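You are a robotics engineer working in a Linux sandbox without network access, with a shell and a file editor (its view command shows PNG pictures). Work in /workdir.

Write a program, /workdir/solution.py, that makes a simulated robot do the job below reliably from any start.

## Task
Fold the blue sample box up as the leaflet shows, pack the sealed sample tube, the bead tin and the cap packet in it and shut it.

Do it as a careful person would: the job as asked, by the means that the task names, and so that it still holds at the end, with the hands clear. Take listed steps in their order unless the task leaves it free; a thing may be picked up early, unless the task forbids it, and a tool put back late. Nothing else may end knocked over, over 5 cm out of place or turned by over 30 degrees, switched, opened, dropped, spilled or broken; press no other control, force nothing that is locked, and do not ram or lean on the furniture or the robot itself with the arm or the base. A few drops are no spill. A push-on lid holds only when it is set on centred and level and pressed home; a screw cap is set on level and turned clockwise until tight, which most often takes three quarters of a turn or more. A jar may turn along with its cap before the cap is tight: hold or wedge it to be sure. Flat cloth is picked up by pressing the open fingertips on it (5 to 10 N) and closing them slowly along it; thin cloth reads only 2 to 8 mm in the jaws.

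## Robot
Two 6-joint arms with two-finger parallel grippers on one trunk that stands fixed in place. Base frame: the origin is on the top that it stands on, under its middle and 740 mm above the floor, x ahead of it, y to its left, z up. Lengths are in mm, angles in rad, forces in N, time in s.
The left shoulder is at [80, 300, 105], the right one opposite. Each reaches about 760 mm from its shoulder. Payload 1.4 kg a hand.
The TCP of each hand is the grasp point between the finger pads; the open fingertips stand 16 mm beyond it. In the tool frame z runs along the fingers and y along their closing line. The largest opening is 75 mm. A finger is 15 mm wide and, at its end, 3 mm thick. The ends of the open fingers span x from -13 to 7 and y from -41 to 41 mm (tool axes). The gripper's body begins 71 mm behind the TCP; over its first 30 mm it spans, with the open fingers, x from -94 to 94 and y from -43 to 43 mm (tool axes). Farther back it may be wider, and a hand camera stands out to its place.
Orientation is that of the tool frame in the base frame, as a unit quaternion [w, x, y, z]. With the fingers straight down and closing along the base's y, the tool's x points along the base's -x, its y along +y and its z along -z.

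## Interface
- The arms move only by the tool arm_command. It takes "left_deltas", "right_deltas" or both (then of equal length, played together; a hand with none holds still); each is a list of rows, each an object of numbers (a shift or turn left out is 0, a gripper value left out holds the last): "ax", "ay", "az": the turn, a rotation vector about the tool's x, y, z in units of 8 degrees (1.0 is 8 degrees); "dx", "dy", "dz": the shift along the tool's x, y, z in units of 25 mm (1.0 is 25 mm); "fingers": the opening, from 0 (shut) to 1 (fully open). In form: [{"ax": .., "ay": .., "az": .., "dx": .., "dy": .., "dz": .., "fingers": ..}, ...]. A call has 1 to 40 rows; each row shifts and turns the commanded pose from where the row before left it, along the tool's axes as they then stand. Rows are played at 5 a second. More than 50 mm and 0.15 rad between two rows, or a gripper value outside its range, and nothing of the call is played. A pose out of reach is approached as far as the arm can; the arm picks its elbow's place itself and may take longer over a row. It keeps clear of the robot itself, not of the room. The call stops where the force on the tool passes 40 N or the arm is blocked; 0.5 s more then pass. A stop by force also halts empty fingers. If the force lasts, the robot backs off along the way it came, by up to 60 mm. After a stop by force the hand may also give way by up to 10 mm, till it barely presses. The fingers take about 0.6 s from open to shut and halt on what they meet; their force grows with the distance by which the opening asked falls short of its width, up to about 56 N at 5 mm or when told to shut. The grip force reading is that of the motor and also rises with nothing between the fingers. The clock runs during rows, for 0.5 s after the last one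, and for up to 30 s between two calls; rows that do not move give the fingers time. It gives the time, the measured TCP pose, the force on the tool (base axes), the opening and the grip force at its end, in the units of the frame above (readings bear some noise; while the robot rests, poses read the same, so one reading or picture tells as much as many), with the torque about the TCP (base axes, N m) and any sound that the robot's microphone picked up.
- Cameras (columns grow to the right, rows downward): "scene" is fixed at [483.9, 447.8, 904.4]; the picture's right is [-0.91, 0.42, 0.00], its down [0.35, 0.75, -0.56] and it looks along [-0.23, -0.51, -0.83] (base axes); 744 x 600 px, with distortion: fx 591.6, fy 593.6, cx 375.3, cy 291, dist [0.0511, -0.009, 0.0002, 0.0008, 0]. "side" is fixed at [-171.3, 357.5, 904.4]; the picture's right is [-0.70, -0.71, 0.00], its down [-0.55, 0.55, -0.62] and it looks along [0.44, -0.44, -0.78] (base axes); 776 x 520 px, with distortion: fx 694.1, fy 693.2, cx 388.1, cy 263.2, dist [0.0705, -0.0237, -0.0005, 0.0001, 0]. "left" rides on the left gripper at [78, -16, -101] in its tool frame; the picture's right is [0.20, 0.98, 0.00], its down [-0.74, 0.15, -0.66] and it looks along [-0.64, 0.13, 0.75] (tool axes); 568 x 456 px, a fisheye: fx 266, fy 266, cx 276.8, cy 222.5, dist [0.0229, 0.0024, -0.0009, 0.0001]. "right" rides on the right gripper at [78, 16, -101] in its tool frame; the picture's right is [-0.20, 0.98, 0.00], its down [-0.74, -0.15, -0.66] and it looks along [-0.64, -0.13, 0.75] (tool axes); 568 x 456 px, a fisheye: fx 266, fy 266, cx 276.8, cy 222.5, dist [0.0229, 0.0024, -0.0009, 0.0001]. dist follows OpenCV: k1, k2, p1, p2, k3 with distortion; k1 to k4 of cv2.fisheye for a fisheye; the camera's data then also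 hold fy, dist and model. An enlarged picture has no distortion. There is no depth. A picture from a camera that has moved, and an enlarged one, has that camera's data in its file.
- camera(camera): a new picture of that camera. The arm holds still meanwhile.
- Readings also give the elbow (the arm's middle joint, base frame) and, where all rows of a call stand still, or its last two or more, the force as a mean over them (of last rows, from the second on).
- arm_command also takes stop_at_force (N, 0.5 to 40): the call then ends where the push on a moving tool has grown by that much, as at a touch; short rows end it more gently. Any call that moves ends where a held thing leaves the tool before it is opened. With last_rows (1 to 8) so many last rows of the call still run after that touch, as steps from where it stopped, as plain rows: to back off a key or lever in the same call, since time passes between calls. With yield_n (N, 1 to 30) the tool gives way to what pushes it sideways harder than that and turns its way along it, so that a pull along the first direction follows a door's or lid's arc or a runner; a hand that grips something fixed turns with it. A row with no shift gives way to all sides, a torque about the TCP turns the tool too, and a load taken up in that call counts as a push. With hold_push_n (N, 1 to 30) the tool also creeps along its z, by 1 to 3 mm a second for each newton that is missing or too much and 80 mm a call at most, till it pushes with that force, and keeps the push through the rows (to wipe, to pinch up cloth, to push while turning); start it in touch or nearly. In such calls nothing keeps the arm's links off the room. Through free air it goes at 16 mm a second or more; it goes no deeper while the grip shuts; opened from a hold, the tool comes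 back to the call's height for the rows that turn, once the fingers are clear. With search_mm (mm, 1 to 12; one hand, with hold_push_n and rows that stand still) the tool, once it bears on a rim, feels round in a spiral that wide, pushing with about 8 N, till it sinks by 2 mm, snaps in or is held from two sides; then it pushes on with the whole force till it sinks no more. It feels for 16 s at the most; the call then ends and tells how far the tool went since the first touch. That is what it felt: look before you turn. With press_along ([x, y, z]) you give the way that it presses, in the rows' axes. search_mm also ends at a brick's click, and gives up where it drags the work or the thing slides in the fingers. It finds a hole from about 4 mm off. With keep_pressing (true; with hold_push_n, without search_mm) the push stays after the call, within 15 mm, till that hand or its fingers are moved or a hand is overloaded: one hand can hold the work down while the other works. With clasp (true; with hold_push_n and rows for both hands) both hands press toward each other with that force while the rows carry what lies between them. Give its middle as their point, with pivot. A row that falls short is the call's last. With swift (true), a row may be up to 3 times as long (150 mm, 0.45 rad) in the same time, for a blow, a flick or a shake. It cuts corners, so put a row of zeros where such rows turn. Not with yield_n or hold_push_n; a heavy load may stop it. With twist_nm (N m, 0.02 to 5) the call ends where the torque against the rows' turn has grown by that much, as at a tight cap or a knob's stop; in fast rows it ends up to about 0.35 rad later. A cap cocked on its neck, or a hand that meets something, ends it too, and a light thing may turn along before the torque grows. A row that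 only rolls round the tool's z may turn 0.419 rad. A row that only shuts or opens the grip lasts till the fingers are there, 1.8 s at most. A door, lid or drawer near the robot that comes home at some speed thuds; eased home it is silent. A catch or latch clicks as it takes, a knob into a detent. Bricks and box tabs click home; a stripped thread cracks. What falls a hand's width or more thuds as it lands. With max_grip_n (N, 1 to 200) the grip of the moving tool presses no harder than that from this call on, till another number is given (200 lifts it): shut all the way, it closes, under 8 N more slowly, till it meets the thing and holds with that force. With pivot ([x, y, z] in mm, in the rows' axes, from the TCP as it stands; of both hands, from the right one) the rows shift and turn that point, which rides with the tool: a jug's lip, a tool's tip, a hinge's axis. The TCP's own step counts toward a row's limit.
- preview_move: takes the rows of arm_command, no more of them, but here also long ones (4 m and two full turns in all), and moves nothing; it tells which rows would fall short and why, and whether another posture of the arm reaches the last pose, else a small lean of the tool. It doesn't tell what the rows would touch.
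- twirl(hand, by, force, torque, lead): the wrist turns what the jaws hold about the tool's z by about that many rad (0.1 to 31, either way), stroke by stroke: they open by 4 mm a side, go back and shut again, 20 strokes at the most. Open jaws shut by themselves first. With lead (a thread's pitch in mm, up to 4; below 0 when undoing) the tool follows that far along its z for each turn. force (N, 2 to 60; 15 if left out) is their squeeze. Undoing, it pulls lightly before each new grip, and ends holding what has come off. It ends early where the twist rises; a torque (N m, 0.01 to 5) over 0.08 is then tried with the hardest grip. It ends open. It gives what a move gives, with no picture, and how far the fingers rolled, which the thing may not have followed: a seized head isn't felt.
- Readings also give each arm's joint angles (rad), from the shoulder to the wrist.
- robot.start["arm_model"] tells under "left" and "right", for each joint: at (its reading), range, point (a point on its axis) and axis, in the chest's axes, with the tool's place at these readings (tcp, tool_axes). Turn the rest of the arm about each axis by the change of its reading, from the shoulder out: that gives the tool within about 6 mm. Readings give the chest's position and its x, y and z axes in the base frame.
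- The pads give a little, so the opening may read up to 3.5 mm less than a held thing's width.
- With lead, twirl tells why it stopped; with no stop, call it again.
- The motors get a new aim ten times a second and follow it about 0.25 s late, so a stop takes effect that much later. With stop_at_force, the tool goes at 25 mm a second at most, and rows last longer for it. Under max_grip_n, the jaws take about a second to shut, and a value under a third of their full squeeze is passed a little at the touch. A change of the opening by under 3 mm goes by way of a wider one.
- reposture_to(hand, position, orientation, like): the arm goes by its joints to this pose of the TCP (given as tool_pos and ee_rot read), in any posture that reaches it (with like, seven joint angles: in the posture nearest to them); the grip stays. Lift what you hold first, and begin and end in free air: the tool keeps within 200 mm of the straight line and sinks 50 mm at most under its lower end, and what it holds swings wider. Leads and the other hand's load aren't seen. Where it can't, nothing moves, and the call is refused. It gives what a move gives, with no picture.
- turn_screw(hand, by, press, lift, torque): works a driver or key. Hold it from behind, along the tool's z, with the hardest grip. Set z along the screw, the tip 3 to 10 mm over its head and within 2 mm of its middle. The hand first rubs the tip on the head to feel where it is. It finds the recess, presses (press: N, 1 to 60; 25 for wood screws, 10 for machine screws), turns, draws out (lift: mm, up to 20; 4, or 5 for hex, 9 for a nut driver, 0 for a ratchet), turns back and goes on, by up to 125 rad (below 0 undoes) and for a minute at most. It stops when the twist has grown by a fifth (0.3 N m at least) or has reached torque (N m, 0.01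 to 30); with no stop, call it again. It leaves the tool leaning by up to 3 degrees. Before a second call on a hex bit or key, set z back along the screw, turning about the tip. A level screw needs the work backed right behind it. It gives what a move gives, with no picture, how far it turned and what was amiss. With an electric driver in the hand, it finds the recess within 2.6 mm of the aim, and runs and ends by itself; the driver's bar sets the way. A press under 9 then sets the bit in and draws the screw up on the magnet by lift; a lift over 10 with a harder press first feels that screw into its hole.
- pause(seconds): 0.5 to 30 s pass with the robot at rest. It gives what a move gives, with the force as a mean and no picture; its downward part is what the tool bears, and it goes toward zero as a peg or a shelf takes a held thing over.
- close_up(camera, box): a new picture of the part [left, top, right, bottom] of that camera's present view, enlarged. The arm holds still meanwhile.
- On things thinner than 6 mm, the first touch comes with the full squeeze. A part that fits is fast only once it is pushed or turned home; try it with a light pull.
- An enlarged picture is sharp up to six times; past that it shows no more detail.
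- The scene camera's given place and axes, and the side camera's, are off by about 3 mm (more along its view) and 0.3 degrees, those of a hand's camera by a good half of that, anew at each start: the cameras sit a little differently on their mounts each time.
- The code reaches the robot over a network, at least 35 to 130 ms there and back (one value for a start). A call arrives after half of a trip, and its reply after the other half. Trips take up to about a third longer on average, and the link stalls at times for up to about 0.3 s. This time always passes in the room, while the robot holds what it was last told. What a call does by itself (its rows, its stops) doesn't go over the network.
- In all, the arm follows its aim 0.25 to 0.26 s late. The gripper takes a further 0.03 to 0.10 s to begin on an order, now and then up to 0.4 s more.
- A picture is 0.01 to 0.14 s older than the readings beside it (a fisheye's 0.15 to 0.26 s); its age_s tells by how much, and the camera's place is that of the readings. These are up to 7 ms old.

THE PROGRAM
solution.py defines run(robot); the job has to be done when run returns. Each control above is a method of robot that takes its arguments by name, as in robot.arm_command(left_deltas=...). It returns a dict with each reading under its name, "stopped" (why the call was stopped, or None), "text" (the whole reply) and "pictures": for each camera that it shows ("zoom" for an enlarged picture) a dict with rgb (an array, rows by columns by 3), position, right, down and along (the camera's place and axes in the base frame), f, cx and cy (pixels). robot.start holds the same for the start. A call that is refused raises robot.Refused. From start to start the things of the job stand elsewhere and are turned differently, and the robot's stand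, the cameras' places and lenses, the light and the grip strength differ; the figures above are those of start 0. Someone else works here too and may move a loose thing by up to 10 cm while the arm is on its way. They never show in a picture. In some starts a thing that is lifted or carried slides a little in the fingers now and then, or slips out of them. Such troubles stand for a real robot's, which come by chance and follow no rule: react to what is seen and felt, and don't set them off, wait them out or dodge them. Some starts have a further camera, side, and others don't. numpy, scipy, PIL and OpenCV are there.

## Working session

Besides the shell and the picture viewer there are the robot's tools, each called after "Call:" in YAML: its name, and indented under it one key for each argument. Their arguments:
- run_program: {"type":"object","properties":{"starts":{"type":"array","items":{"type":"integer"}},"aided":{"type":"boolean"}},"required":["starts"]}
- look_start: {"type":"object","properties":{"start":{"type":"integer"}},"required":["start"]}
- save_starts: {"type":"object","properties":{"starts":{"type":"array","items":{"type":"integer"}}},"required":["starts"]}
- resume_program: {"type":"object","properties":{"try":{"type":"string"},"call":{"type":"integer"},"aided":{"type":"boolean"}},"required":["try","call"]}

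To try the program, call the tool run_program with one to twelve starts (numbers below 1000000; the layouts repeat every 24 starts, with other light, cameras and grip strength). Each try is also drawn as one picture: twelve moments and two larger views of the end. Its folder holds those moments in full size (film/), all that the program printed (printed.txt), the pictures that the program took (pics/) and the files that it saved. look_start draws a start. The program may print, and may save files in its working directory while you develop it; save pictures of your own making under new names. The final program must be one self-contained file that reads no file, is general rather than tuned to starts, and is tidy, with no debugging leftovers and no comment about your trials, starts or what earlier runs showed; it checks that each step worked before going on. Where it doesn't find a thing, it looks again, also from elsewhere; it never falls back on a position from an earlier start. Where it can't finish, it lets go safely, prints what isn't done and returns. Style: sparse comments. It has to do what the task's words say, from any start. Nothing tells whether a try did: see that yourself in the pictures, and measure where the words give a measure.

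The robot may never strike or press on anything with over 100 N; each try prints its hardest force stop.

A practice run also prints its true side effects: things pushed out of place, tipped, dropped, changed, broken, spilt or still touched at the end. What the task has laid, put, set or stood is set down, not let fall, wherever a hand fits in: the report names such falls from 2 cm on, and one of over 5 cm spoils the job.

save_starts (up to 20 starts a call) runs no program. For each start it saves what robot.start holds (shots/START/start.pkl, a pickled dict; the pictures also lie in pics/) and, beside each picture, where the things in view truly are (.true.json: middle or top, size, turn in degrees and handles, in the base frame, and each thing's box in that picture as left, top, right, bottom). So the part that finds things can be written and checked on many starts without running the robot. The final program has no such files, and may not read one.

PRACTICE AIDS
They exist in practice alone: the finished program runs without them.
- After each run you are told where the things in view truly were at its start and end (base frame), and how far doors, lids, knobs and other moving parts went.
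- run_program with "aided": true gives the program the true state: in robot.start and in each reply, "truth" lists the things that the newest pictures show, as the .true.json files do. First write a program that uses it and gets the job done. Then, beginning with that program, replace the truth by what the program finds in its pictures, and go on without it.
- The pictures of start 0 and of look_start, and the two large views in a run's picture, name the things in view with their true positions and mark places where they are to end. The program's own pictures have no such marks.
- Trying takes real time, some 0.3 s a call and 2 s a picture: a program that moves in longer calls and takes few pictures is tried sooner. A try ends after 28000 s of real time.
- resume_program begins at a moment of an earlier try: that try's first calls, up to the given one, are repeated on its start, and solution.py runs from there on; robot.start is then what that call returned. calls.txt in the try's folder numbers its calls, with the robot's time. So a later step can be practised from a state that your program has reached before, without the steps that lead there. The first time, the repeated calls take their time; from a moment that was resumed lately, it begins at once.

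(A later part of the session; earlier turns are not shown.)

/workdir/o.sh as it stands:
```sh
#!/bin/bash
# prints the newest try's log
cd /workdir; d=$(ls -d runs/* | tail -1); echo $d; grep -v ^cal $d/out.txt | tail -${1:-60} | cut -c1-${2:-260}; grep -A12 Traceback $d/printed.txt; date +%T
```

Call:
resume_program:
  try: "010_start21"
  call: 30
  aided: true

```text
start 21: the program ran to its end; ended at 89 s after 28 calls; force stops 0; side effects: sample box is still touched; picture: runs/011_start21/film.png
truly, at the start (base frame, mm): blue sample box middle [225.0, -154.0, 2.0], turned 123.0 degrees; sealed sample tube middle [193.0, 187.0, 21.0], turned 81.0 degrees; blue sample box inside top [224.0, -155.0, 3.0], turned 123.0 degrees; bead tin middle [281.0, 131.0, 18.0], turned 81.0 degrees; cap packet middle [294.0, 214.0, 18.0], turned 85.0 degrees; blue sample box left front ear middle [359.0, -191.0, 2.0], turned to -0.0 degrees (shut 90.0, open 0.0); blue sample box left side middle [281.0, -241.0, 2.0], turned to 0.0 degrees (shut 90.0, open 0.0); blue sample box left back ear middle [205.0, -290.0, 2.0], turned to 0.0 degrees (shut 90.0, open 0.0); sample board middle [243.0, 179.0, 7.0], turned 81.0 degrees; blue sample box front wall middle [301.0, -105.0, 2.0], turned to -0.0 degrees (shut 90.0, open 0.0); blue sample box wall top middle [322.0, -92.0, 2.0], turned to -0.0 degrees (shut 90.0, open 0.0); blue sample box inner wall middle [343.0, -78.0, 2.0], turned to 0.0 degrees (shut 90.0, open 0.0); blue sample box back wall middle [149.0, -204.0, 2.0], turned to -0.0 degrees (shut 90.0, open 0.0); blue sample box left lid wing middle [125.0, -330.0, 2.0], turned to 0.0 degrees (shut 90.0, open 0.0); blue sample box right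 front ear middle [247.0, -18.0, 2.0], turned to -0.0 degrees (shut 90.0, open 0.0); blue sample box lid middle [77.0, -250.0, 2.0], turned to 0.0 degrees (shut 90.0, open 0.0)
truly, at the end (base frame, mm): blue sample box middle [224.0, -154.0, 2.0], turned 123.0 degrees; sealed sample tube middle [193.0, 187.0, 21.0], turned 81.0 degrees; blue sample box inside top [222.0, -154.0, 3.0], turned 123.0 degrees; bead tin middle [281.0, 131.0, 18.0], turned 81.0 degrees; cap packet middle [294.0, 214.0, 18.0], turned 85.0 degrees; blue sample box left side middle [280.0, -240.0, 2.0], turned to 0.7 degrees (shut 90.0, open 0.0); blue sample box right side middle [168.0, -67.0, 2.0], turned to 0.1 degrees (shut 90.0, open 0.0); blue sample box right front ear middle [246.0, -17.0, 2.0], turned to 0.0 degrees (shut 90.0, open 0.0); blue sample box front wall middle [300.0, -104.0, 2.0], turned to 0.0 degrees (shut 90.0, open 0.0); blue sample box left back ear middle [204.0, -289.0, 2.0], turned to 0.0 degrees (shut 90.0, open 0.0); blue sample box left front ear middle [358.0, -189.0, 2.0], turned to 0.0 degrees (shut 90.0, open 0.0); blue sample box wall top middle [321.0, -91.0, 2.0], turned to -0.0 degrees (shut 90.0, open 0.0); blue sample box right back ear middle [92.0, -116.0, 2.0], turned to 0.1 degrees (shut 90.0, open 0.0); blue sample box back wall middle [148.0, -203.0, 2.0], turned to 0.0 degrees (shut 90.0, open 0.0); blue sample box inner wall middle [341.0, -77.0, 2.0], turned to -0.0 degrees (shut 90.0, open 0.0); blue sample box left lid wing middle [124.0, -329.0, 2.0], turned to -0.0 degrees (shut 90.0, open 0.0)
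truly, parts that move: blue sample box left front ear turns from 90 (shut) to 0 (open) degrees: -0 at the start, -0 to -0 on the way, 0 at the end; blue sample box left side turns from 90 (shut) to 0 (open) degrees: 0 at the start, 0 to 4.6 on the way, 0.7 at the end; blue sample box left back ear turns from 90 (shut) to 0 (open) degrees: 0 at the start, 0 to 0 on the way, 0 at the end; blue sample box front wall turns from 90 (shut) to 0 (open) degrees: -0 at the start, -0 to -0 on the way, 0 at the end; blue sample box wall top turns from 90 (shut) to 0 (open) degrees: -0 at the start, -0 to -0 on the way, -0 at the end; blue sample box inner wall turns from 90 (shut) to 0 (open) degrees: 0 at the start, 0 to 0 on the way, -0 at the end; blue sample box back wall turns from 90 (shut) to 0 (open) degrees: -0 at the start, -0 to 0.1 on the way, 0 at the end; blue sample box left lid wing turns from 90 (shut) to 0 (open) degrees: 0 at the start, 0 to 0 on the way, -0 at the end
```

```bash
/workdir/o.sh
```

```text
runs/011_start21
tilt 10 [24.6 -0.   4.3]
  39.5 over finger [-133.1   -0.7    8.5] | r at [-108.6   -0.7   13. ] aim [-110.4   -0.    12.3] F [0.4 0.4 0.7] o 49.8 box [225.0, -154.0, 2.0] 123.0 tilt 0   
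  40.5 in finger [-130.    -1.3    0.5] | r at [-105.5   -1.3    5.1] aim [-107.4   -0.     4.6] F [-0.8 -1.2  1.4] o 49.8 box [225.0, -155.0, 2.0] 123.0 tilt 0   
  41.5 in finger [-123.6   -1.5    0.1] | r at [-99.   -1.5   4.4] aim [-99.4  -0.    4.6] F [-0.3 -1.2  0.5] o 49.9 box [225.0, -155.0, 2.0] 123.0 tilt 0   
  42.6 in finger [-121.5   -0.9   -0.3] | r at [-96.6  -0.6   3. ] aim [-87.4  -0.    4.6] F [-4.6 -0.8  1.2] o 50.2 box [225.0, -155.0, 2.0] 123.0 tilt 0   
  43.4 arc 3 finger [-121.3   -1.     1.5] | r at [-96.4  -0.6   4.8] aim [-87.1  -0.    7.5] F [-3.8  0.7 -1.2] o 50.2 box [225.0, -155.0, 2.0] 123.0 tilt 0 side-=1.8   
  44.2 arc 7 finger [-121.3   -1.1    3.9] | r at [-96.4  -0.7   7.2] aim [-87.   -0.    9.6] F [-4.5  1.9 -1.5] o 50.2 box [225.0, -155.0, 2.0] 123.0 tilt 0 side-=4.6   
  44.9 arc 12 finger [-112.1   -2.     6.4] | r at [-87.6  -1.8  10.6] aim [-86.5  -0.   12.2] F [ 0.  -0.4 -0.9] o 49.8 box [225.0, -155.0, 2.0] 123.0 tilt 0 side-=0.7   
  45.7 arc 20 finger [-110.3   -1.    11.1] | r at [-85.8  -0.9  15.5] aim [-85.4  -0.   16.3] F [-0.7  0.1 -0.3] o 49.8 box [225.0, -155.0, 2.0] 123.0 tilt 0 side-=0.7   
  46.5 arc 30 finger [-105.9   -1.4   15.9] | r at [-81.4  -1.4  20.4] aim [-83.1  -0.   21.1] F [-0.   0.7 -1.1] o 49.8 box [225.0, -155.0, 2.0] 123.0 tilt 0 side-=0.7   
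saved state call 41
  48.0 top 60 finger [-95.6  -2.   28.6] | r at [-71.1  -2.   33. ] aim [-72.9  -0.   33.7] F [-0.3 -0.3  0.1] o 49.8 box [225.0, -155.0, 2.0] 123.0 tilt 0 side-=0.7   
  49.6 back finger [-108.3   -1.5   12.6] | r at [-83.8  -1.5  17.1] aim [-87.   -0.   16.9] F [ 1.8  1.5 -0.4] o 49.8 box [225.0, -155.0, 2.0] 123.0 tilt 0 side-=0.7   
  53.1 later box [225.0, -155.0, 2.0] 123.0 tilt 0 side-=0.7   
  55.1 top 90 finger [-81.2  -2.1  33.2] | r at [-56.7  -2.1  37.6] aim [-56.9  -0.   37.9] F [-0.2  0.1 -0.1] o 49.8 box [225.0, -155.0, 2.0] 123.0 tilt 0 side-=0.7   
  57.3 back finger [-108.7   -0.7   12.6] | r at [-84.2  -0.8  17.2] aim [-87.   -0.   16.9] F [0.5 0.3 0.8] o 49.8 box [225.0, -155.0, 2.0] 123.0 tilt 0 side-=0.7   
  60.9 later box [225.0, -155.0, 2.0] 123.0 tilt 0 side-=0.7   
  63.3 top 110 finger [-69.2  -1.4  31.3] | r at [-44.7  -1.3  35.8] aim [-45.9  -0.   36. ] F [-0.5 -0.6 -0.2] o 49.8 box [225.0, -155.0, 2.0] 123.0 tilt 0 side-=0.7   
  65.8 back finger [-108.5   -2.    13.4] | r at [-84.   -2.   17.9] aim [-87.   -0.   16.9] F [ 0.1  0.1 -0.2] o 49.8 box [225.0, -155.0, 2.0] 123.0 tilt 0 side-=0.7   
  69.4 later box [225.0, -155.0, 2.0] 123.0 tilt 0 side-=0.7   
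  72.2 top 130 finger [-65.9  -3.5  28.9] | r at [-41.8  -3.4  32.7] aim [-36.3  -0.   30.5] F [-13.1   0.2  12.8] o 48.9 box [225.0, -155.0, 2.0] 123.0 tilt 0 side-=0.7   
  75.2 back finger [-109.    -1.7   13.4] | r at [-84.5  -1.7  17.7] aim [-87.   -0.   16.9] F [-0.   0.7  1.2] o 49.8 box [225.0, -155.0, 2.0] 123.0 tilt 0 side-=0.7   
  78.8 later box [225.0, -155.0, 2.0] 123.0 tilt 0 side-=0.7   
  82.0 top 150 finger [-64.9  -5.6  24.9] | r at [-41.1  -5.6  28. ] aim [-29.2  -0.   21.9] F [-21.8   1.4  24.6] o 48.1 box [224.0, -153.0, 2.0] 123.0 tilt 0 side-=0.7   
  85.4 back finger [-109.6   -1.    13.7] | r at [-85.1  -1.1  18.1] aim [-87.   -0.   16.9] F [ 0.7 -0.1 -0.3] o 49.8 box [224.0, -153.0, 2.0] 123.0 tilt 0 side-=0.7   
  89.0 later box [224.0, -154.0, 2.0] 123.0 tilt 0 side-=0.7   
12:36:35
```

```bash
cd /workdir && ls -la . src exp && cat build.sh o.sh && cat src/a_kin.py src/d_rig.py
```

```text
.:
total 104
drwxr-xr-x 10 agent agent  4096 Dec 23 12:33 .
drwxr-xr-x 22 root  root   4096 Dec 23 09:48 ..
drwxr-xr-x  2 agent agent  4096 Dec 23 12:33 __pycache__
-rwxr-xr-x  1 agent agent   155 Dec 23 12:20 build.sh
-rw-r--r--  1 agent agent  4134 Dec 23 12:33 dev.py
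drwxr-xr-x  2 agent agent  4096 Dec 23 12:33 exp
-rw-r--r--  1 agent agent  2130 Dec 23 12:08 kin.py
-rw-r--r--  1 agent agent   856 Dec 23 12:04 lib0.py
-rwxr-xr-x  1 agent agent   200 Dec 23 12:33 o.sh
drwxr-xr-x  2 agent agent  4096 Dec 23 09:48 pics
drwxr-xr-x 12 agent agent  4096 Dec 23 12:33 runs
drwxr-xr-x 26 agent agent  4096 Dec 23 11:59 shots
-rw-r--r--  1 agent agent 33108 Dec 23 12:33 solution.py
drwxr-xr-x  2 agent agent  4096 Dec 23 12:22 src
drwxr-xr-x  3 agent agent  4096 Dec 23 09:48 start0
drwxr-xr-x  2 agent agent  4096 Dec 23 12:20 tmp
-rw-r--r--  1 agent agent  1801 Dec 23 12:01 tools.py

exp:
total 24
drwxr-xr-x  2 agent agent 4096 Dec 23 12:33 .
drwxr-xr-x 10 agent agent 4096 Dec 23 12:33 ..
-rw-r--r--  1 agent agent 1028 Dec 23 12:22 e1.py
-rw-r--r--  1 agent agent 1024 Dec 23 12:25 e2.py
-rw-r--r--  1 agent agent 1462 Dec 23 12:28 e3.py
-rw-r--r--  1 agent agent 1295 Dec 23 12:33 e4.py

src:
total 44
drwxr-xr-x  2 agent agent  4096 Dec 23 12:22 .
drwxr-xr-x 10 agent agent  4096 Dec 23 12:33 ..
-rw-r--r--  1 agent agent  4777 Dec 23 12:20 a_kin.py
-rw-r--r--  1 agent agent  6334 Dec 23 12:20 b_box.py
-rw-r--r--  1 agent agent 12079 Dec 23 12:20 c_belief.py
-rw-r--r--  1 agent agent  4489 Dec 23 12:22 d_rig.py
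#!/bin/bash
# usage: build.sh exp/file.py   (development build)
cd /workdir; cat src/[a-y]_*.py dev.py $1 > solution.py; python3 -m py_compile solution.py
#!/bin/bash
# prints the newest try's log
cd /workdir; d=$(ls -d runs/* | tail -1); echo $d; grep -v ^cal $d/out.txt | tail -${1:-60} | cut -c1-${2:-260}; grep -A12 Traceback $d/printed.txt; date +%T
"""Folds the blue sample box, packs the tube, the tin and the packet, and shuts it."""
import cv2
import numpy as np
from scipy.ndimage import map_coordinates
from scipy.spatial import ConvexHull
from scipy.spatial.transform import Rotation

X, Y, Z = np.eye(3)
DOWN = np.diag([-1.0, 1.0, -1.0])


class Trouble(Exception):
    """A step that could not be done."""


def vec(*v):
    return np.array(v, float)


def unit(v):
    return v / np.linalg.norm(v, axis=-1, keepdims=True)


def exp(w):
    return cv2.Rodrigues(np.asarray(w, float))[0]


def log(R):
    return Rotation.from_matrix(R).as_rotvec()


def turn(axis, degrees):
    return exp(axis * np.radians(degrees))


def from_quat(q):
    return Rotation.from_quat([q[1], q[2], q[3], q[0]]).as_matrix()


def wrap(degrees):
    return (degrees + 180) % 360 - 180


def sind(a):
    return np.sin(np.radians(a))


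def cosd(a):
    return np.cos(np.radians(a))


# ---------------------------------------------------------------- the arms

SIGN = {"left": 1, "right": -1}
UPPER, FORE, BEND, WRIST = 264.0, 252.23, 0.2402, 74.0
WRIST_TO_TIP = vec(44.0, 0, 182.3)
TIP = 16.0
JOINT_LOW = vec(-2.583, -1.536, 0.035, -1.536, -1.536, -2.059)
JOINT_HIGH = vec(2.583, 2.059, 3.054, 1.536, 1.536, 2.059)


def chain(hand, q):
    """Joint points, joint axes, and the place and axes of the fingertips."""
    yaw = exp(Z * q[0])
    pitch = q[1:4].sum()
    foot = vec(60, 300 * SIGN[hand], 105)
    shoulder = foot + 20 * yaw[:, 0]
    points = [foot, shoulder]
    for length, a in ((UPPER, q[1]), (FORE, q[1] + q[2] - BEND), (WRIST, pitch)):
        points.append(points[-1] + length * (yaw @ vec(np.sin(a), 0, np.cos(a))))
    wrist = yaw @ exp(Y * pitch)
    R = wrist @ exp(X * q[4]) @ exp(Z * q[5])
    axes = [Z, yaw[:, 1], yaw[:, 1], yaw[:, 1], wrist[:, 0], R[:, 2]]
    return np.array(points + points[-1:]), np.array(axes), points[-1] + R @ WRIST_TO_TIP, R


def joints_for(hand, p, R):
    """Joint angles for a fingertip pose, and how far they are inside their limits."""
    w = p - R @ WRIST_TO_TIP - vec(60, 300 * SIGN[hand], 105)
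    yaw = np.arctan2(w[1], w[0])
    M = exp(-Z * yaw) @ R
    pitch = np.arctan2(M[0, 2], M[2, 2]) % (2 * np.pi)
    x, z = np.hypot(w[0], w[1]) - 20 - WRIST * np.sin(pitch), w[2] - WRIST * np.cos(pitch)
    c = (x * x + z * z - UPPER ** 2 - FORE ** 2) / (2 * UPPER * FORE)
    elbow = np.arccos(np.clip(c, -1, 1))
    lift = np.arctan2(x, z) - np.arctan2(FORE * np.sin(elbow), UPPER + FORE * np.cos(elbow))
    q = vec(yaw, lift, elbow + BEND, pitch - lift - elbow - BEND,
            -np.arcsin(np.clip(M[1, 2], -1, 1)), np.arctan2(M[1, 0], M[1, 1]))
    return q, min((q - JOINT_LOW).min(), (JOINT_HIGH - q).min(), 2 * (1 - c))


def weight_torques(hand, q):
    points, axes, _, R = chain(hand, q)
    masses = ((1.47, points[1:3].mean(0), 2), (0.98, points[2:4].mean(0), 3),
              (0.87, points[4], 5), (0.6, points[4] + R @ vec(10, 0, 70), 6))
    torque = np.zeros(6)
    for kg, at, count in masses:
        d, a = at - points[:count], axes[:count]
        torque[:count] += 0.00981 * kg * (d[:, 0] * a[:, 1] - d[:, 1] * a[:, 0])
    return torque


class Solid:
    """A convex body, given by its corners."""

    def __init__(self, corners):
        hull = ConvexHull(corners)
        self.corners = np.asarray(corners, float)[hull.vertices]
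        self.planes = np.unique(hull.equations.round(5), axis=0)

    def hides(self, eye, points, margin=0.0):
        a = self.planes[:, :3] @ eye + self.planes[:, 3] - margin
        b = points @ self.planes[:, :3].T + self.planes[:, 3] - margin
        t = a / np.where(np.abs(a - b) < 1e-9, 1e-9, a - b)
        enter = np.where((a > 0) & (b <= 0), t, 0).max(1)
        leave = np.where((a <= 0) & (b > 0), t, 1).min(1)
        return (enter < leave) & ~((a > 0) & (b > 0)).any(1)

    def distance(self, points):
        return (points @ self.planes[:, :3].T + self.planes[:, 3]).max(1)


def block(x, y, z):
    return Solid([(a, b, c) for a in x for b in y for c in z])


def finger_slab(side, *levels):
    return Solid([(x, side * y, z) for z, back, thick in levels for x in (back, 6) for y in (0, thick)])


FINGER = {s: [finger_slab(s, (0, -5, 2), (-26, -30, 7.5)), finger_slab(s, (-26, -30, 7.5), (-50, -55, 19)),
              finger_slab(s, (-50, -55, 19), (-66, -94, 27), (-80, -94, 27))] for s in (1, -1)}
PALM = [block((-94, 6), (-47, 47), (-103, -80)), block((-94, -14), (-30, 30), (-210, -103))]
LENS = {h: block((62, 94), (-16 * s - 16, -16 * s + 16), (-133, -101)) for h, s in SIGN.items()}


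def gripper_parts(hand, p, R, opening):
    parts = [(solid, p + R[:, 1] * s * opening / 2, R) for s in (1, -1) for solid in FINGER[s]]
    return parts + [(solid, p, R) for solid in PALM + [LENS[hand]]]


# ---------------------------------------------------------------- moving and looking

FULL = 75.0


def tool(pointing, camera_side):
    z = unit(vec(*pointing))
    y = unit(np.cross(z, camera_side))
    return np.stack([np.cross(y, z), y, z], 1)


def between(a, b, t):
    return a[0] + (b[0] - a[0]) * t, a[1] @ exp(log(a[1].T @ b[1]) * t), a[2] + (b[2] - a[2]) * t


class Rig:
    """Moves the fingertips through true poses (place, axes, opening) and keeps the belief up to date."""

    def __init__(self, robot):
        self.robot, self.belief, self.reply = robot, Belief(), robot.start
        self.cameras = {n: robot.start["pictures"][n] for n in ("scene", "side") if n in robot.start["pictures"]}
        self.told = {h: self.read(h) for h in SIGN}
        self.moved = set()

    def read(self, hand):
        R = from_quat(self.reply[hand + "_ee_rot"])
        return vec(*self.reply[hand + "_tool_pos"]) + TIP * R[:, 2], R, self.reply[hand + "_opening"]

    def actual(self, hand):
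        p, R, opening = self.read(hand)
        return (*self.belief.true_chain(hand, p, R)[2:], opening)

    def aim(self, hand):
        p, R, opening = self.told[hand]
        return (*self.belief.true_chain(hand, p, R)[2:], opening)

    def force(self, hand):
        return vec(*self.reply.get(hand + "_mean force", self.reply[hand + "_force"]))

    def path(self, hand, goals, speed=220.0, start=None):
        """One pose for each row, from the present aim through the goals."""
        poses, last = [], start or self.aim(hand)
        for goal in goals:
            goal = (goal[0], goal[1], last[2] if len(goal) < 3 else goal[2])
            swing = np.linalg.norm(log(last[1].T @ goal[1]))
            count = max(1, int(np.ceil(max(np.linalg.norm(goal[0] - last[0]) * 5 / speed,
                                           swing / min(0.135, speed / 600)) - 1e-6)))
            poses += [between(last, goal, (k + 1) / count) for k in range(count)]
            last = goal
        return poses

    def play(self, paths, **options):
        """Plays lists of poses, one for each hand. True if all of it was played."""
        count = max(map(len, paths.values()))
        for first in range(0, count, 40):
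            rows = {}
            for hand, poses in paths.items():
                rows[hand + "_deltas"] = []
                for k in range(first, min(count, first + 40)):
                    p, R, opening = poses[min(k, len(poses) - 1)]
                    p, R = self.belief.reading_for(hand, p, R)
                    p0, R0, _ = self.told[hand]
                    shift = R0.T @ (p - TIP * R[:, 2] - p0 + TIP * R0[:, 2]) / 25
                    values = [*shift, *np.degrees(log(R0.T @ R)) / 8, np.clip(opening / FULL, 0, 1)]
                    rows[hand + "_deltas"].append(dict(zip(("dx", "dy", "dz", "ax", "ay", "az", "fingers"),
                                                           map(float, values))))
                    self.told[hand] = p, R, opening
            self.reply = self.robot.arm_command(**rows, **options)
            self.moved |= set(paths)
            if self.reply["stopped"] or "out of reach" in self.reply["text"]:
                for hand in paths:
                    self.told[hand] = (*self.read(hand)[:2], self.told[hand][2])
                return False
        return True

    def go(self, hand, *goals, speed=220.0, **options):
        return self.play({hand: self.path(hand, goals, speed)}, **options)

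    def picture(self, camera, box=None):
        if box is None:
            pic = self.robot.camera(camera=camera)["pictures"][camera]
        else:
            pic = self.robot.close_up(camera=camera, box=[int(v) for v in box])["pictures"]["zoom"]
        for hand in self.moved:
            self.belief.assume((hand, "play"), 0, PLAY)
        self.moved = set()
        return dict(pic, camera=camera, grippers={h: self.read(h) for h in SIGN})

    def close_up(self, camera, points):
        whole = dict(self.cameras[camera], camera=camera)
        uv = project(*self.belief.view(whole), np.asarray(points))
        height, width = whole["rgb"].shape[:2]
        low, high = np.maximum(uv.min(0) - 8, 0), np.minimum(uv.max(0) + 8, [width, height])
        return self.picture(camera, [*low, *high] if (high - low).min() > 20 else None)

    def box_corners(self, names=NAMES):
        frames = self.belief.frames()
        return np.vstack([SLABS[n].corners @ frames[n][0].T + frames[n][1] for n in names])
```

```bash
cd /workdir && cat src/b_box.py src/c_belief.py
```

```text
# ---------------------------------------------------------------- the box
# Box frame: origin under the middle of the floor panel, y toward the lid. Panels are drawn flat.

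CARD = 3.1


def mirrored(half):
    return half + [(-x, y) for x, y in half[::-1]]


def panel_table():
    table = {
        "floor": (None, None, None, mirrored([(81.5, 69), (81.5, -69)])),
        "front": ("floor", (0, -69), -X, mirrored([(81.5, -69), (82.3, -75), (82.3, -112.2)])),
        "rim": ("front", (0, -112.2), -X, mirrored([(78, -112.2), (78, -118.9)])),
        "inner": ("rim", (0, -118.9), -X, mirrored([(78, -118.9), (75, -159), (62, -159), (60, -162),
                                                     (29.5, -162), (27.5, -159)])),
        "back": ("floor", (0, 69), X, mirrored([(81, 112), (81, 69)])),
        "lid": ("back", (0, 112), X, mirrored([(77, 240), (77, 112)])),
        "flap": ("lid", (0, 240), X, mirrored([(60, 272.5), (71, 240)])),
    }
    for s, tag in ((1, "+"), (-1, "-")):
        for name, parent, pivot, axis, outline in (
                ("side", "floor", (81.5, 0), -Y * s, [(81.5, 65.7), (123.8, 65.7), (123.8, -65.7), (81.5, -65.7)]),
                ("fore", "side" + tag, (0, -65.7), -X,
                 [(84, -65.7), (122, -65.7), (122, -101), (112, -121), (84, -121)]),
                ("hind", "side" + tag, (0, 65.7), X, [(84, 115.2), (112, 115.2), (122, 96), (122, 65.7), (84, 65.7)]),
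                ("wing", "lid", (77, 0), -Y * s, [(77, 231.5), (111.3, 218), (111.3, 155), (103, 139.5),
                                                  (95, 127.5), (88, 120.5), (83, 118), (77, 117)])):
            table[name + tag] = (parent, (s * pivot[0], pivot[1]), axis, [(s * x, y) for x, y in outline[::s]])
    return table


PANELS = panel_table()
NAMES = list(PANELS)
HINGES = NAMES[1:]
SLABS = {n: Solid([(x, y, z) for x, y in PANELS[n][3] for z in (0, CARD)]) for n in NAMES}
SLOTS = [[(x - 18, -64.7), (x + 18, -64.7), (x + 18, -60), (x - 18, -60)] for x in (-44.5, 44.5)]


def carried_by(name):
    return [] if name == "floor" else carried_by(PANELS[name][0]) + [name]


CARRIES = np.array([[h in carried_by(n) for h in HINGES] for n in NAMES])


def cut_edges(step=3.5):
    """Points along the card's cut edges: panel number, flat place and outward direction."""
    found = []
    outlines = [(n, PANELS[n][3], 1) for n in NAMES] + [("floor", slot[::-1], -1) for slot in SLOTS]
    for name, outline, way in outlines:
        for a, b in zip(outline, outline[1:] + outline[:1]):
            a, b = vec(*a, CARD / 2), vec(*b, CARD / 2)
            length = np.linalg.norm(b - a)
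            if length < 7:
                continue
            out = way * np.cross(Z, (b - a) / length)
            for t in np.linspace(2.5, length - 2.5, max(2, int(length / step))):
                p = a + (b - a) * t / length
                if all(SLABS[n].distance((p + 0.8 * out)[None])[0] > 0 for n in NAMES if n != name):
                    found.append((NAMES.index(name), p, out))
    return tuple(np.array(column) for column in zip(*found))


EDGE_PANEL, EDGE_POINT, EDGE_OUT = cut_edges()


def panel_frames(place, angles):
    """For each panel the rotation and shift that take its flat drawing to the room."""
    frames = {"floor": (turn(Z, place[2]), vec(place[0], place[1], 0))}
    for name, angle in zip(HINGES, angles):
        parent, pivot, axis, _ = PANELS[name]
        R, t = frames[parent]
        pivot, F = vec(*pivot, CARD / 2), turn(axis, angle)
        frames[name] = R @ F, t + R @ (pivot - F @ pivot)
    return frames


# ---------------------------------------------------------------- cameras

def project(pic, eye, axes, points):
    x, y, z = np.moveaxis((points - eye) @ axes, -1, 0)
    if pic.get("model") == "fisheye":
        r = np.hypot(x, y) + 1e-9
        t = np.arctan2(r, z)
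        d = t * (1 + sum(k * t ** (2 * i + 2) for i, k in enumerate(pic["dist"]))) / r
        u, v = d * x, d * y
    else:
        z = np.maximum(z, 1.0)
        u, v = x / z, y / z
        if pic.get("model") == "radial":
            k1, k2, p1, p2, k3 = pic["dist"]
            r2 = np.minimum(u * u + v * v, 1.5)
            g = 1 + k1 * r2 + k2 * r2 ** 2 + k3 * r2 ** 3
            u, v = u * g + 2 * p1 * u * v + p2 * (r2 + 2 * u * u), v * g + p1 * (r2 + 2 * v * v) + 2 * p2 * u * v
    return np.stack([pic["f"] * u + pic["cx"], pic.get("fy", pic["f"]) * v + pic["cy"]], -1)


def given_pose(pic):
    U, _, V = np.linalg.svd(np.stack([pic["right"], pic["down"], pic["along"]], 1))
    return np.asarray(pic["position"], float), U @ V


def blueness(rgb):
    im = rgb.astype(np.float32)
    return im[..., 2] - im[..., 0]


def sample(image, uv, outside=np.nan):
    return map_coordinates(image, [uv[..., 1], uv[..., 0]], order=1, cval=outside)


def table_grid(x, y, z, step):
    gx, gy = np.meshgrid(np.arange(*x, step), np.arange(*y, step))
    return np.stack([gx, gy, np.full(gx.shape, float(z))], -1)


def seen_from_above(pic, eye, axes, grid):
    uv = project(pic, eye, axes, grid).astype(np.float32)
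    return cv2.remap(pic["rgb"], uv[..., 0], uv[..., 1], cv2.INTER_LINEAR)


def card_and_wood(rgb):
    r, g, b = np.moveaxis(rgb.astype(np.float32), -1, 0)
    tint = (b - r) / (b + r + 20)
    return (tint > 0.14) & (b > 1.08 * g), (tint < -0.08) & (r > g)


def find_blank(views):
    """Best place of the flat blank in pictures given as (picture, eye, axes); and its match from 0 to 1."""
    step, half = 4.0, 72
    grid = table_grid((-330, 700), (-680, 680), CARD, step)
    votes = np.zeros((2,) + grid.shape[:2], bool)
    for view in views:
        votes |= np.array(card_and_wood(seen_from_above(*view, grid)))
    field = (votes[0] * 1.0 - (votes[1] & ~votes[0]) * 1.5).astype(np.float32)
    best = (-np.inf,)
    for yaw in range(-180, 180, 3):
        shape = np.zeros((2 * half + 1, 2 * half + 1), np.uint8)
        for name in NAMES:
            outline = np.array(PANELS[name][3]) @ turn(Z, yaw)[:2, :2].T / step + half
            cv2.fillPoly(shape, [np.round(outline * 16).astype(np.int32)], 1, shift=4)
        _, score, _, at = cv2.minMaxLoc(cv2.matchTemplate(field, shape.astype(np.float32), cv2.TM_CCORR))
        best = max(best, (score / shape.sum(), *grid[at[1] + half, at[0] + half, :2], yaw))
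    return vec(*best[1:]), best[0]


# ---------------------------------------------------------------- what the robot believes

MOUNT_AT = {"left": vec(77.69, -16.12, -100.89 - TIP), "right": vec(77.61, 16.09, -100.18 - TIP)}
MOUNT_AXES = {h: given_pose({"position": 0, "right": vec(0.2027 * s, 0.9793, 0), "down": vec(-0.7384, 0.1527 * s, -0.6568),
                             "along": vec(-0.6432, 0.1332 * s, 0.754)})[1] for h, s in SIGN.items()}
SAG = vec(0, 0.08, 0.05, 0.65, 0.5, 0)
PLAY = 0.13


class Belief:
    """One Kalman filter over the errors of arms and cameras, the box's place and its fold angles.

    Angles are in degrees. The measurements are the card's cut edges in any picture.
    """

    def __init__(self):
        self.at, spread = {}, []
        blocks = [("place", [30, 30, 6]), ("folds", [0.05] * len(HINGES))]
        for h in SIGN:
            blocks += [((h, "zero"), [1.5, 1.2, 1.2, 3, 3, 4]), ((h, "play"), [PLAY] * 6), ((h, "foot"), [7, 7, 5]),
                       ((h, "mount"), [2, 2, 2, 0.25, 0.25, 0.25]), ((h, "sag"), [1e-3, 0.06, 0.1, 0.3, 0.3, 1e-3])]
        blocks += [(c, [5, 5, 5, 0.4, 0.4, 0.4]) for c in ("scene", "side")]
        for key, values in blocks:
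            self.at[key] = slice(len(spread), len(spread) + len(values))
            spread += values
        self.x, self.P = np.zeros(len(spread)), np.diag(np.square(spread))
        self.grippers = {}

    def __getitem__(self, key):
        if key in HINGES:
            return self.x[self.at["folds"].start + HINGES.index(key)]
        return self.x[self.at[key]]

    def indices(self, key):
        if key in HINGES:
            return np.array([self.at["folds"].start + HINGES.index(key)])
        return np.arange(len(self.x))[self.at[key]]

    def assume(self, key, value, spread):
        i = self.indices(key)
        self.x[i], self.P[i], self.P[:, i] = value, 0, 0
        self.P[i, i] = np.square(spread)

    def loosen(self, key, spread):
        i = self.indices(key)
        self.P[i, i] += np.square(spread)

    def spread(self, key):
        i = self.indices(key)
        return np.sqrt(self.P[i, i])

    def joint_error(self, hand, q):
        sag = (SAG + self[hand, "sag"]) * weight_torques(hand, q)
        return np.radians(self[hand, "zero"] + self[hand, "play"] + sag)

    def true_chain(self, hand, p, R):
        q = joints_for(hand, p, R)[0]
        points, axes, p, R = chain(hand, q + self.joint_error(hand, q))
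        return points + self[hand, "foot"], axes, p + self[hand, "foot"], R

    def reading_for(self, hand, p, R):
        q = joints_for(hand, p - self[hand, "foot"], R)[0]
        q = q - self.joint_error(hand, q - self.joint_error(hand, q))
        return chain(hand, q)[2:]

    def frames(self):
        return panel_frames(self["place"], self["folds"])

    def camera(self, pic):
        """The camera's true place and axes, and how each error moves it: (state index, point, turn, shift)."""
        name, none = pic["camera"], np.zeros(3)
        eye, axes = given_pose(pic)
        if name not in SIGN:
            e, i = self[name], self.indices(name)
            eye = eye + e[:3]
            motions = [(i[k], eye, none, d) for k, d in enumerate(np.eye(3))]
            motions += [(i[3 + k], eye, np.radians(d), none) for k, d in enumerate(np.eye(3))]
            return eye, exp(np.radians(e[3:])) @ axes, motions
        R = axes @ MOUNT_AXES[name].T
        p = eye - R @ MOUNT_AT[name]
        torque = weight_torques(name, joints_for(name, p, R)[0])
        points, joint_axes, p, R = self.true_chain(name, p, R)
        e, i = self[name, "mount"], self.indices((name, "mount"))
        eye = p + R @ (MOUNT_AT[name] + e[:3])
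        motions = [(i[k], eye, none, R[:, k]) for k in range(3)]
        motions += [(i[3 + k], eye, np.radians(R[:, k]), none) for k in range(3)]
        motions += [(j, eye, none, d) for j, d in zip(self.indices((name, "foot")), np.eye(3))]
        for key, gain in (("zero", np.ones(6)), ("play", np.ones(6)), ("sag", torque)):
            motions += [(j, points[k], np.radians(joint_axes[k]) * gain[k], none)
                        for k, j in enumerate(self.indices((name, key)))]
        return eye, R @ exp(np.radians(e[3:])) @ MOUNT_AXES[name], motions

    def view(self, pic):
        return (pic, *self.camera(pic)[:2])

    def robot_hides(self, pic, eye, points):
        hidden = np.zeros(len(points), bool)
        rays = points - eye
        for hand, (p, R, opening) in pic["grippers"].items():
            joints, _, p, R = self.true_chain(hand, p, R)
            own = hand == pic["camera"]
            for solid, at, axes in gripper_parts(hand, p, R, opening)[:-1 if own else None]:
                hidden |= solid.hides((eye - at) @ axes, (points - at) @ axes, 2.5 if own else 4)
            for a, b in zip([joints[0] - 80 * Z, *joints[1:4]], joints[1:5]):
                for c in np.linspace(a, b, 7):
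                    t = np.clip(rays @ (c - eye) / (rays * rays).sum(1), 0, 1)
                    hidden |= np.linalg.norm(eye + t[:, None] * rays - c, axis=1) < 42
        return hidden

    def edges(self, frames, eye, chosen):
        """Where the chosen edge points lie on the face that the camera sees, with outward and lengthwise directions."""
        R = np.array([frames[n][0] for n in NAMES])[EDGE_PANEL[chosen]]
        t = np.array([frames[n][1] for n in NAMES])[EDGE_PANEL[chosen]]
        middle = np.einsum("nij,nj->ni", R, EDGE_POINT[chosen]) + t
        out = np.einsum("nij,nj->ni", R, EDGE_OUT[chosen])
        facing = (unit(eye - middle) * R[:, :, 2]).sum(1)
        points = middle + R[:, :, 2] * (np.sign(facing) * CARD / 2)[:, None]
        return points, out, np.cross(R[:, :, 2], out), np.abs(facing)

    def visible_edges(self, pic, frames, eye, axes, chosen):
        points, out, along, facing = self.edges(frames, eye, chosen)
        uv = project(pic, eye, axes, points)
        height, width = pic["rgb"].shape[:2]
        good = (facing > 0.17) & (uv > 4).all(1) & (uv < [width - 5, height - 5]).all(1)
        if pic.get("model") == "fisheye":
            good &= np.linalg.norm(uv - [pic["cx"], pic["cy"]], axis=1) < 1.09 * pic["f"]
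        probes = points - 1.2 * out
        probes += unit(eye - probes) * 1.0
        for name in NAMES:
            R, t = frames[name]
            good[good] = ~SLABS[name].hides((eye - t) @ R, (probes[good] - t) @ R)
        chosen, points, out, along, uv = chosen[good], points[good], out[good], along[good], uv[good]
        tangent = unit(project(pic, eye, axes, points + along) - uv)
        normal = np.stack([-tangent[:, 1], tangent[:, 0]], 1)
        normal *= np.sign(((project(pic, eye, axes, points + out) - uv) * normal).sum(1))[:, None]
        return chosen, points, uv, normal

    def jacobian(self, pic, frames, eye, axes, motions, points, uv, normal, panels):
        g = np.stack([((project(pic, eye, axes, points + 0.1 * d) - uv) * normal).sum(1) * 10 for d in np.eye(3)], 1)
        moment = np.cross(points, g)
        J = np.zeros((len(points), len(self.x)))
        for i, at, w, v in motions:
            J[:, i] = -(moment @ w + g @ (v - np.cross(w, at)))
        i = self.indices("place")
        J[:, i[:2]] = g[:, :2]
        J[:, i[2]] = np.radians(moment[:, 2] - g @ np.cross(Z, frames["floor"][1]))
        for k, (name, i) in enumerate(zip(HINGES, self.indices("folds"))):
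            R, t = frames[name]
            w, at = np.radians(R @ PANELS[name][2]), R @ vec(*PANELS[name][1], CARD / 2) + t
            J[:, i] = (moment @ w - g @ np.cross(w, at)) * CARRIES[panels, k]
        return J

    @staticmethod
    def prepare(pic):
        if "blue" not in pic:
            blue = cv2.GaussianBlur(blueness(pic["rgb"]), (0, 0), 0.8)
            card = card_and_wood(pic["rgb"])[0]
            pic["blue"] = blue / max(25.0, float(np.median(blue[card])) if card.sum() > 200 else 70.0)
        return pic["blue"]

    def strongest_edges(self, pic, uv, normal, reach):
        offsets = np.arange(-reach - 1.5, reach + 1.6, 0.5)
        profile = sample(self.prepare(pic), uv[:, None] + normal[:, None] * offsets[None, :, None])
        drop = np.nan_to_num((profile[:, :-4] - profile[:, 4:]) * (profile[:, :-4] > 0.25))
        offsets, rows = offsets[2:-2], np.arange(len(uv))
        k = (np.minimum(drop, 0.5 + 0.1 * drop) * (1 - 0.3 * np.abs(offsets) / reach)).argmax(1)
        for _ in range(3):
            k = k.clip(1, len(offsets) - 2)
            k = k + np.stack([drop[rows, k - 1], drop[rows, k], drop[rows, k + 1]]).argmax(0) - 1
        k = k.clip(1, len(offsets) - 2)
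        a, b, c = drop[rows, k - 1], drop[rows, k], drop[rows, k + 1]
        return offsets[k] + 0.5 * np.clip(0.5 * (a - c) / np.minimum(a - 2 * b + c, -1e-6), -1, 1), b > 0.22

    def fit(self, pics, mean):
        """Moves the state onto the edges. Returns the information gained, and per picture the points seen and matched."""
        prior = np.linalg.inv(self.P + 1e-9 * np.eye(len(self.x)))
        cap, everything = np.inf, np.arange(len(EDGE_PANEL))
        free = [everything[~self.robot_hides(pic, eye, self.edges(self.frames(), eye, everything)[0])]
                for pic, eye, _ in map(self.view, pics)]
        for stage in range(12):
            frames, found, widest = self.frames(), [], 0
            for pic, candidates in zip(pics, free):
                eye, axes, motions = self.camera(pic)
                chosen, points, uv, normal = self.visible_edges(pic, frames, eye, axes, candidates)
                if len(chosen) < 8:
                    found.append((chosen, np.zeros((0, len(self.x))), np.zeros(0), np.zeros(0, bool), 1))
                    continue
                J = self.jacobian(pic, frames, eye, axes, motions, points, uv, normal, EDGE_PANEL[chosen])
                doubt = np.percentile(np.sqrt(((J @ self.P) * J).sum(1)), 90)
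                reach = np.clip(min(2 * doubt, 40) * 0.62 ** stage, 2.5, cap)
                widest = max(widest, reach)
                found.append((chosen, J, *self.strongest_edges(pic, uv, normal, reach), max(0.5, reach / 6)))
            step, start = np.zeros(len(self.x)), self.x - mean
            for inner in range(5):
                gain, pull = np.zeros_like(prior), np.zeros(len(self.x))
                for _, J, miss, good, scale in found:
                    scale = scale * (3 if inner == 0 else 1)
                    w = good / (1 + ((miss - J @ step) / scale) ** 2) / (2.5 * scale) ** 2
                    gain += J.T @ (J * w[:, None])
                    pull += J.T @ (miss * w)
                step = np.linalg.solve(prior + gain, pull - prior @ start)
            self.x = self.x + step
            if widest <= 2.5 and max(np.abs(J @ step).max(initial=0) for _, J, *_ in found) < 0.6:
                break
        tally = [(chosen[:len(miss)], good & (np.abs(miss - J @ step) < 1.2)) for chosen, J, miss, good, _ in found]
        return np.linalg.inv(prior + gain), tally

    def update(self, pics, tries=1):
        """Learns from the pictures. Returns for each panel how many edge points were in view and how many matched."""
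        mean, best = self.x.copy(), None
        root = np.linalg.cholesky(self.P + 1e-9 * np.eye(len(mean)))
        random = np.random.default_rng(0)
        for attempt in range(tries):
            self.x = mean + (root @ random.normal(size=len(mean)) if attempt else 0)
            P, tally = self.fit(pics, mean)
            chosen, matched = (np.concatenate(column) for column in zip(*tally))
            counts = np.array([np.bincount(EDGE_PANEL[c], minlength=len(NAMES)) for c in (chosen, chosen[matched])])
            if best is None or counts[1].sum() > best[0][1].sum():
                best = counts, self.x, P
            if counts[1].sum() > 0.7 * counts[0].sum() > 40:
                break
        counts, x, P = best
        trusted = counts[1].sum() > max(25, 0.35 * counts[0].sum())
        self.x, self.P = (x, (P + P.T) / 2) if trusted else (mean, self.P)
        return {n: counts[:, k] * [1, trusted] for k, n in enumerate(NAMES)}
```

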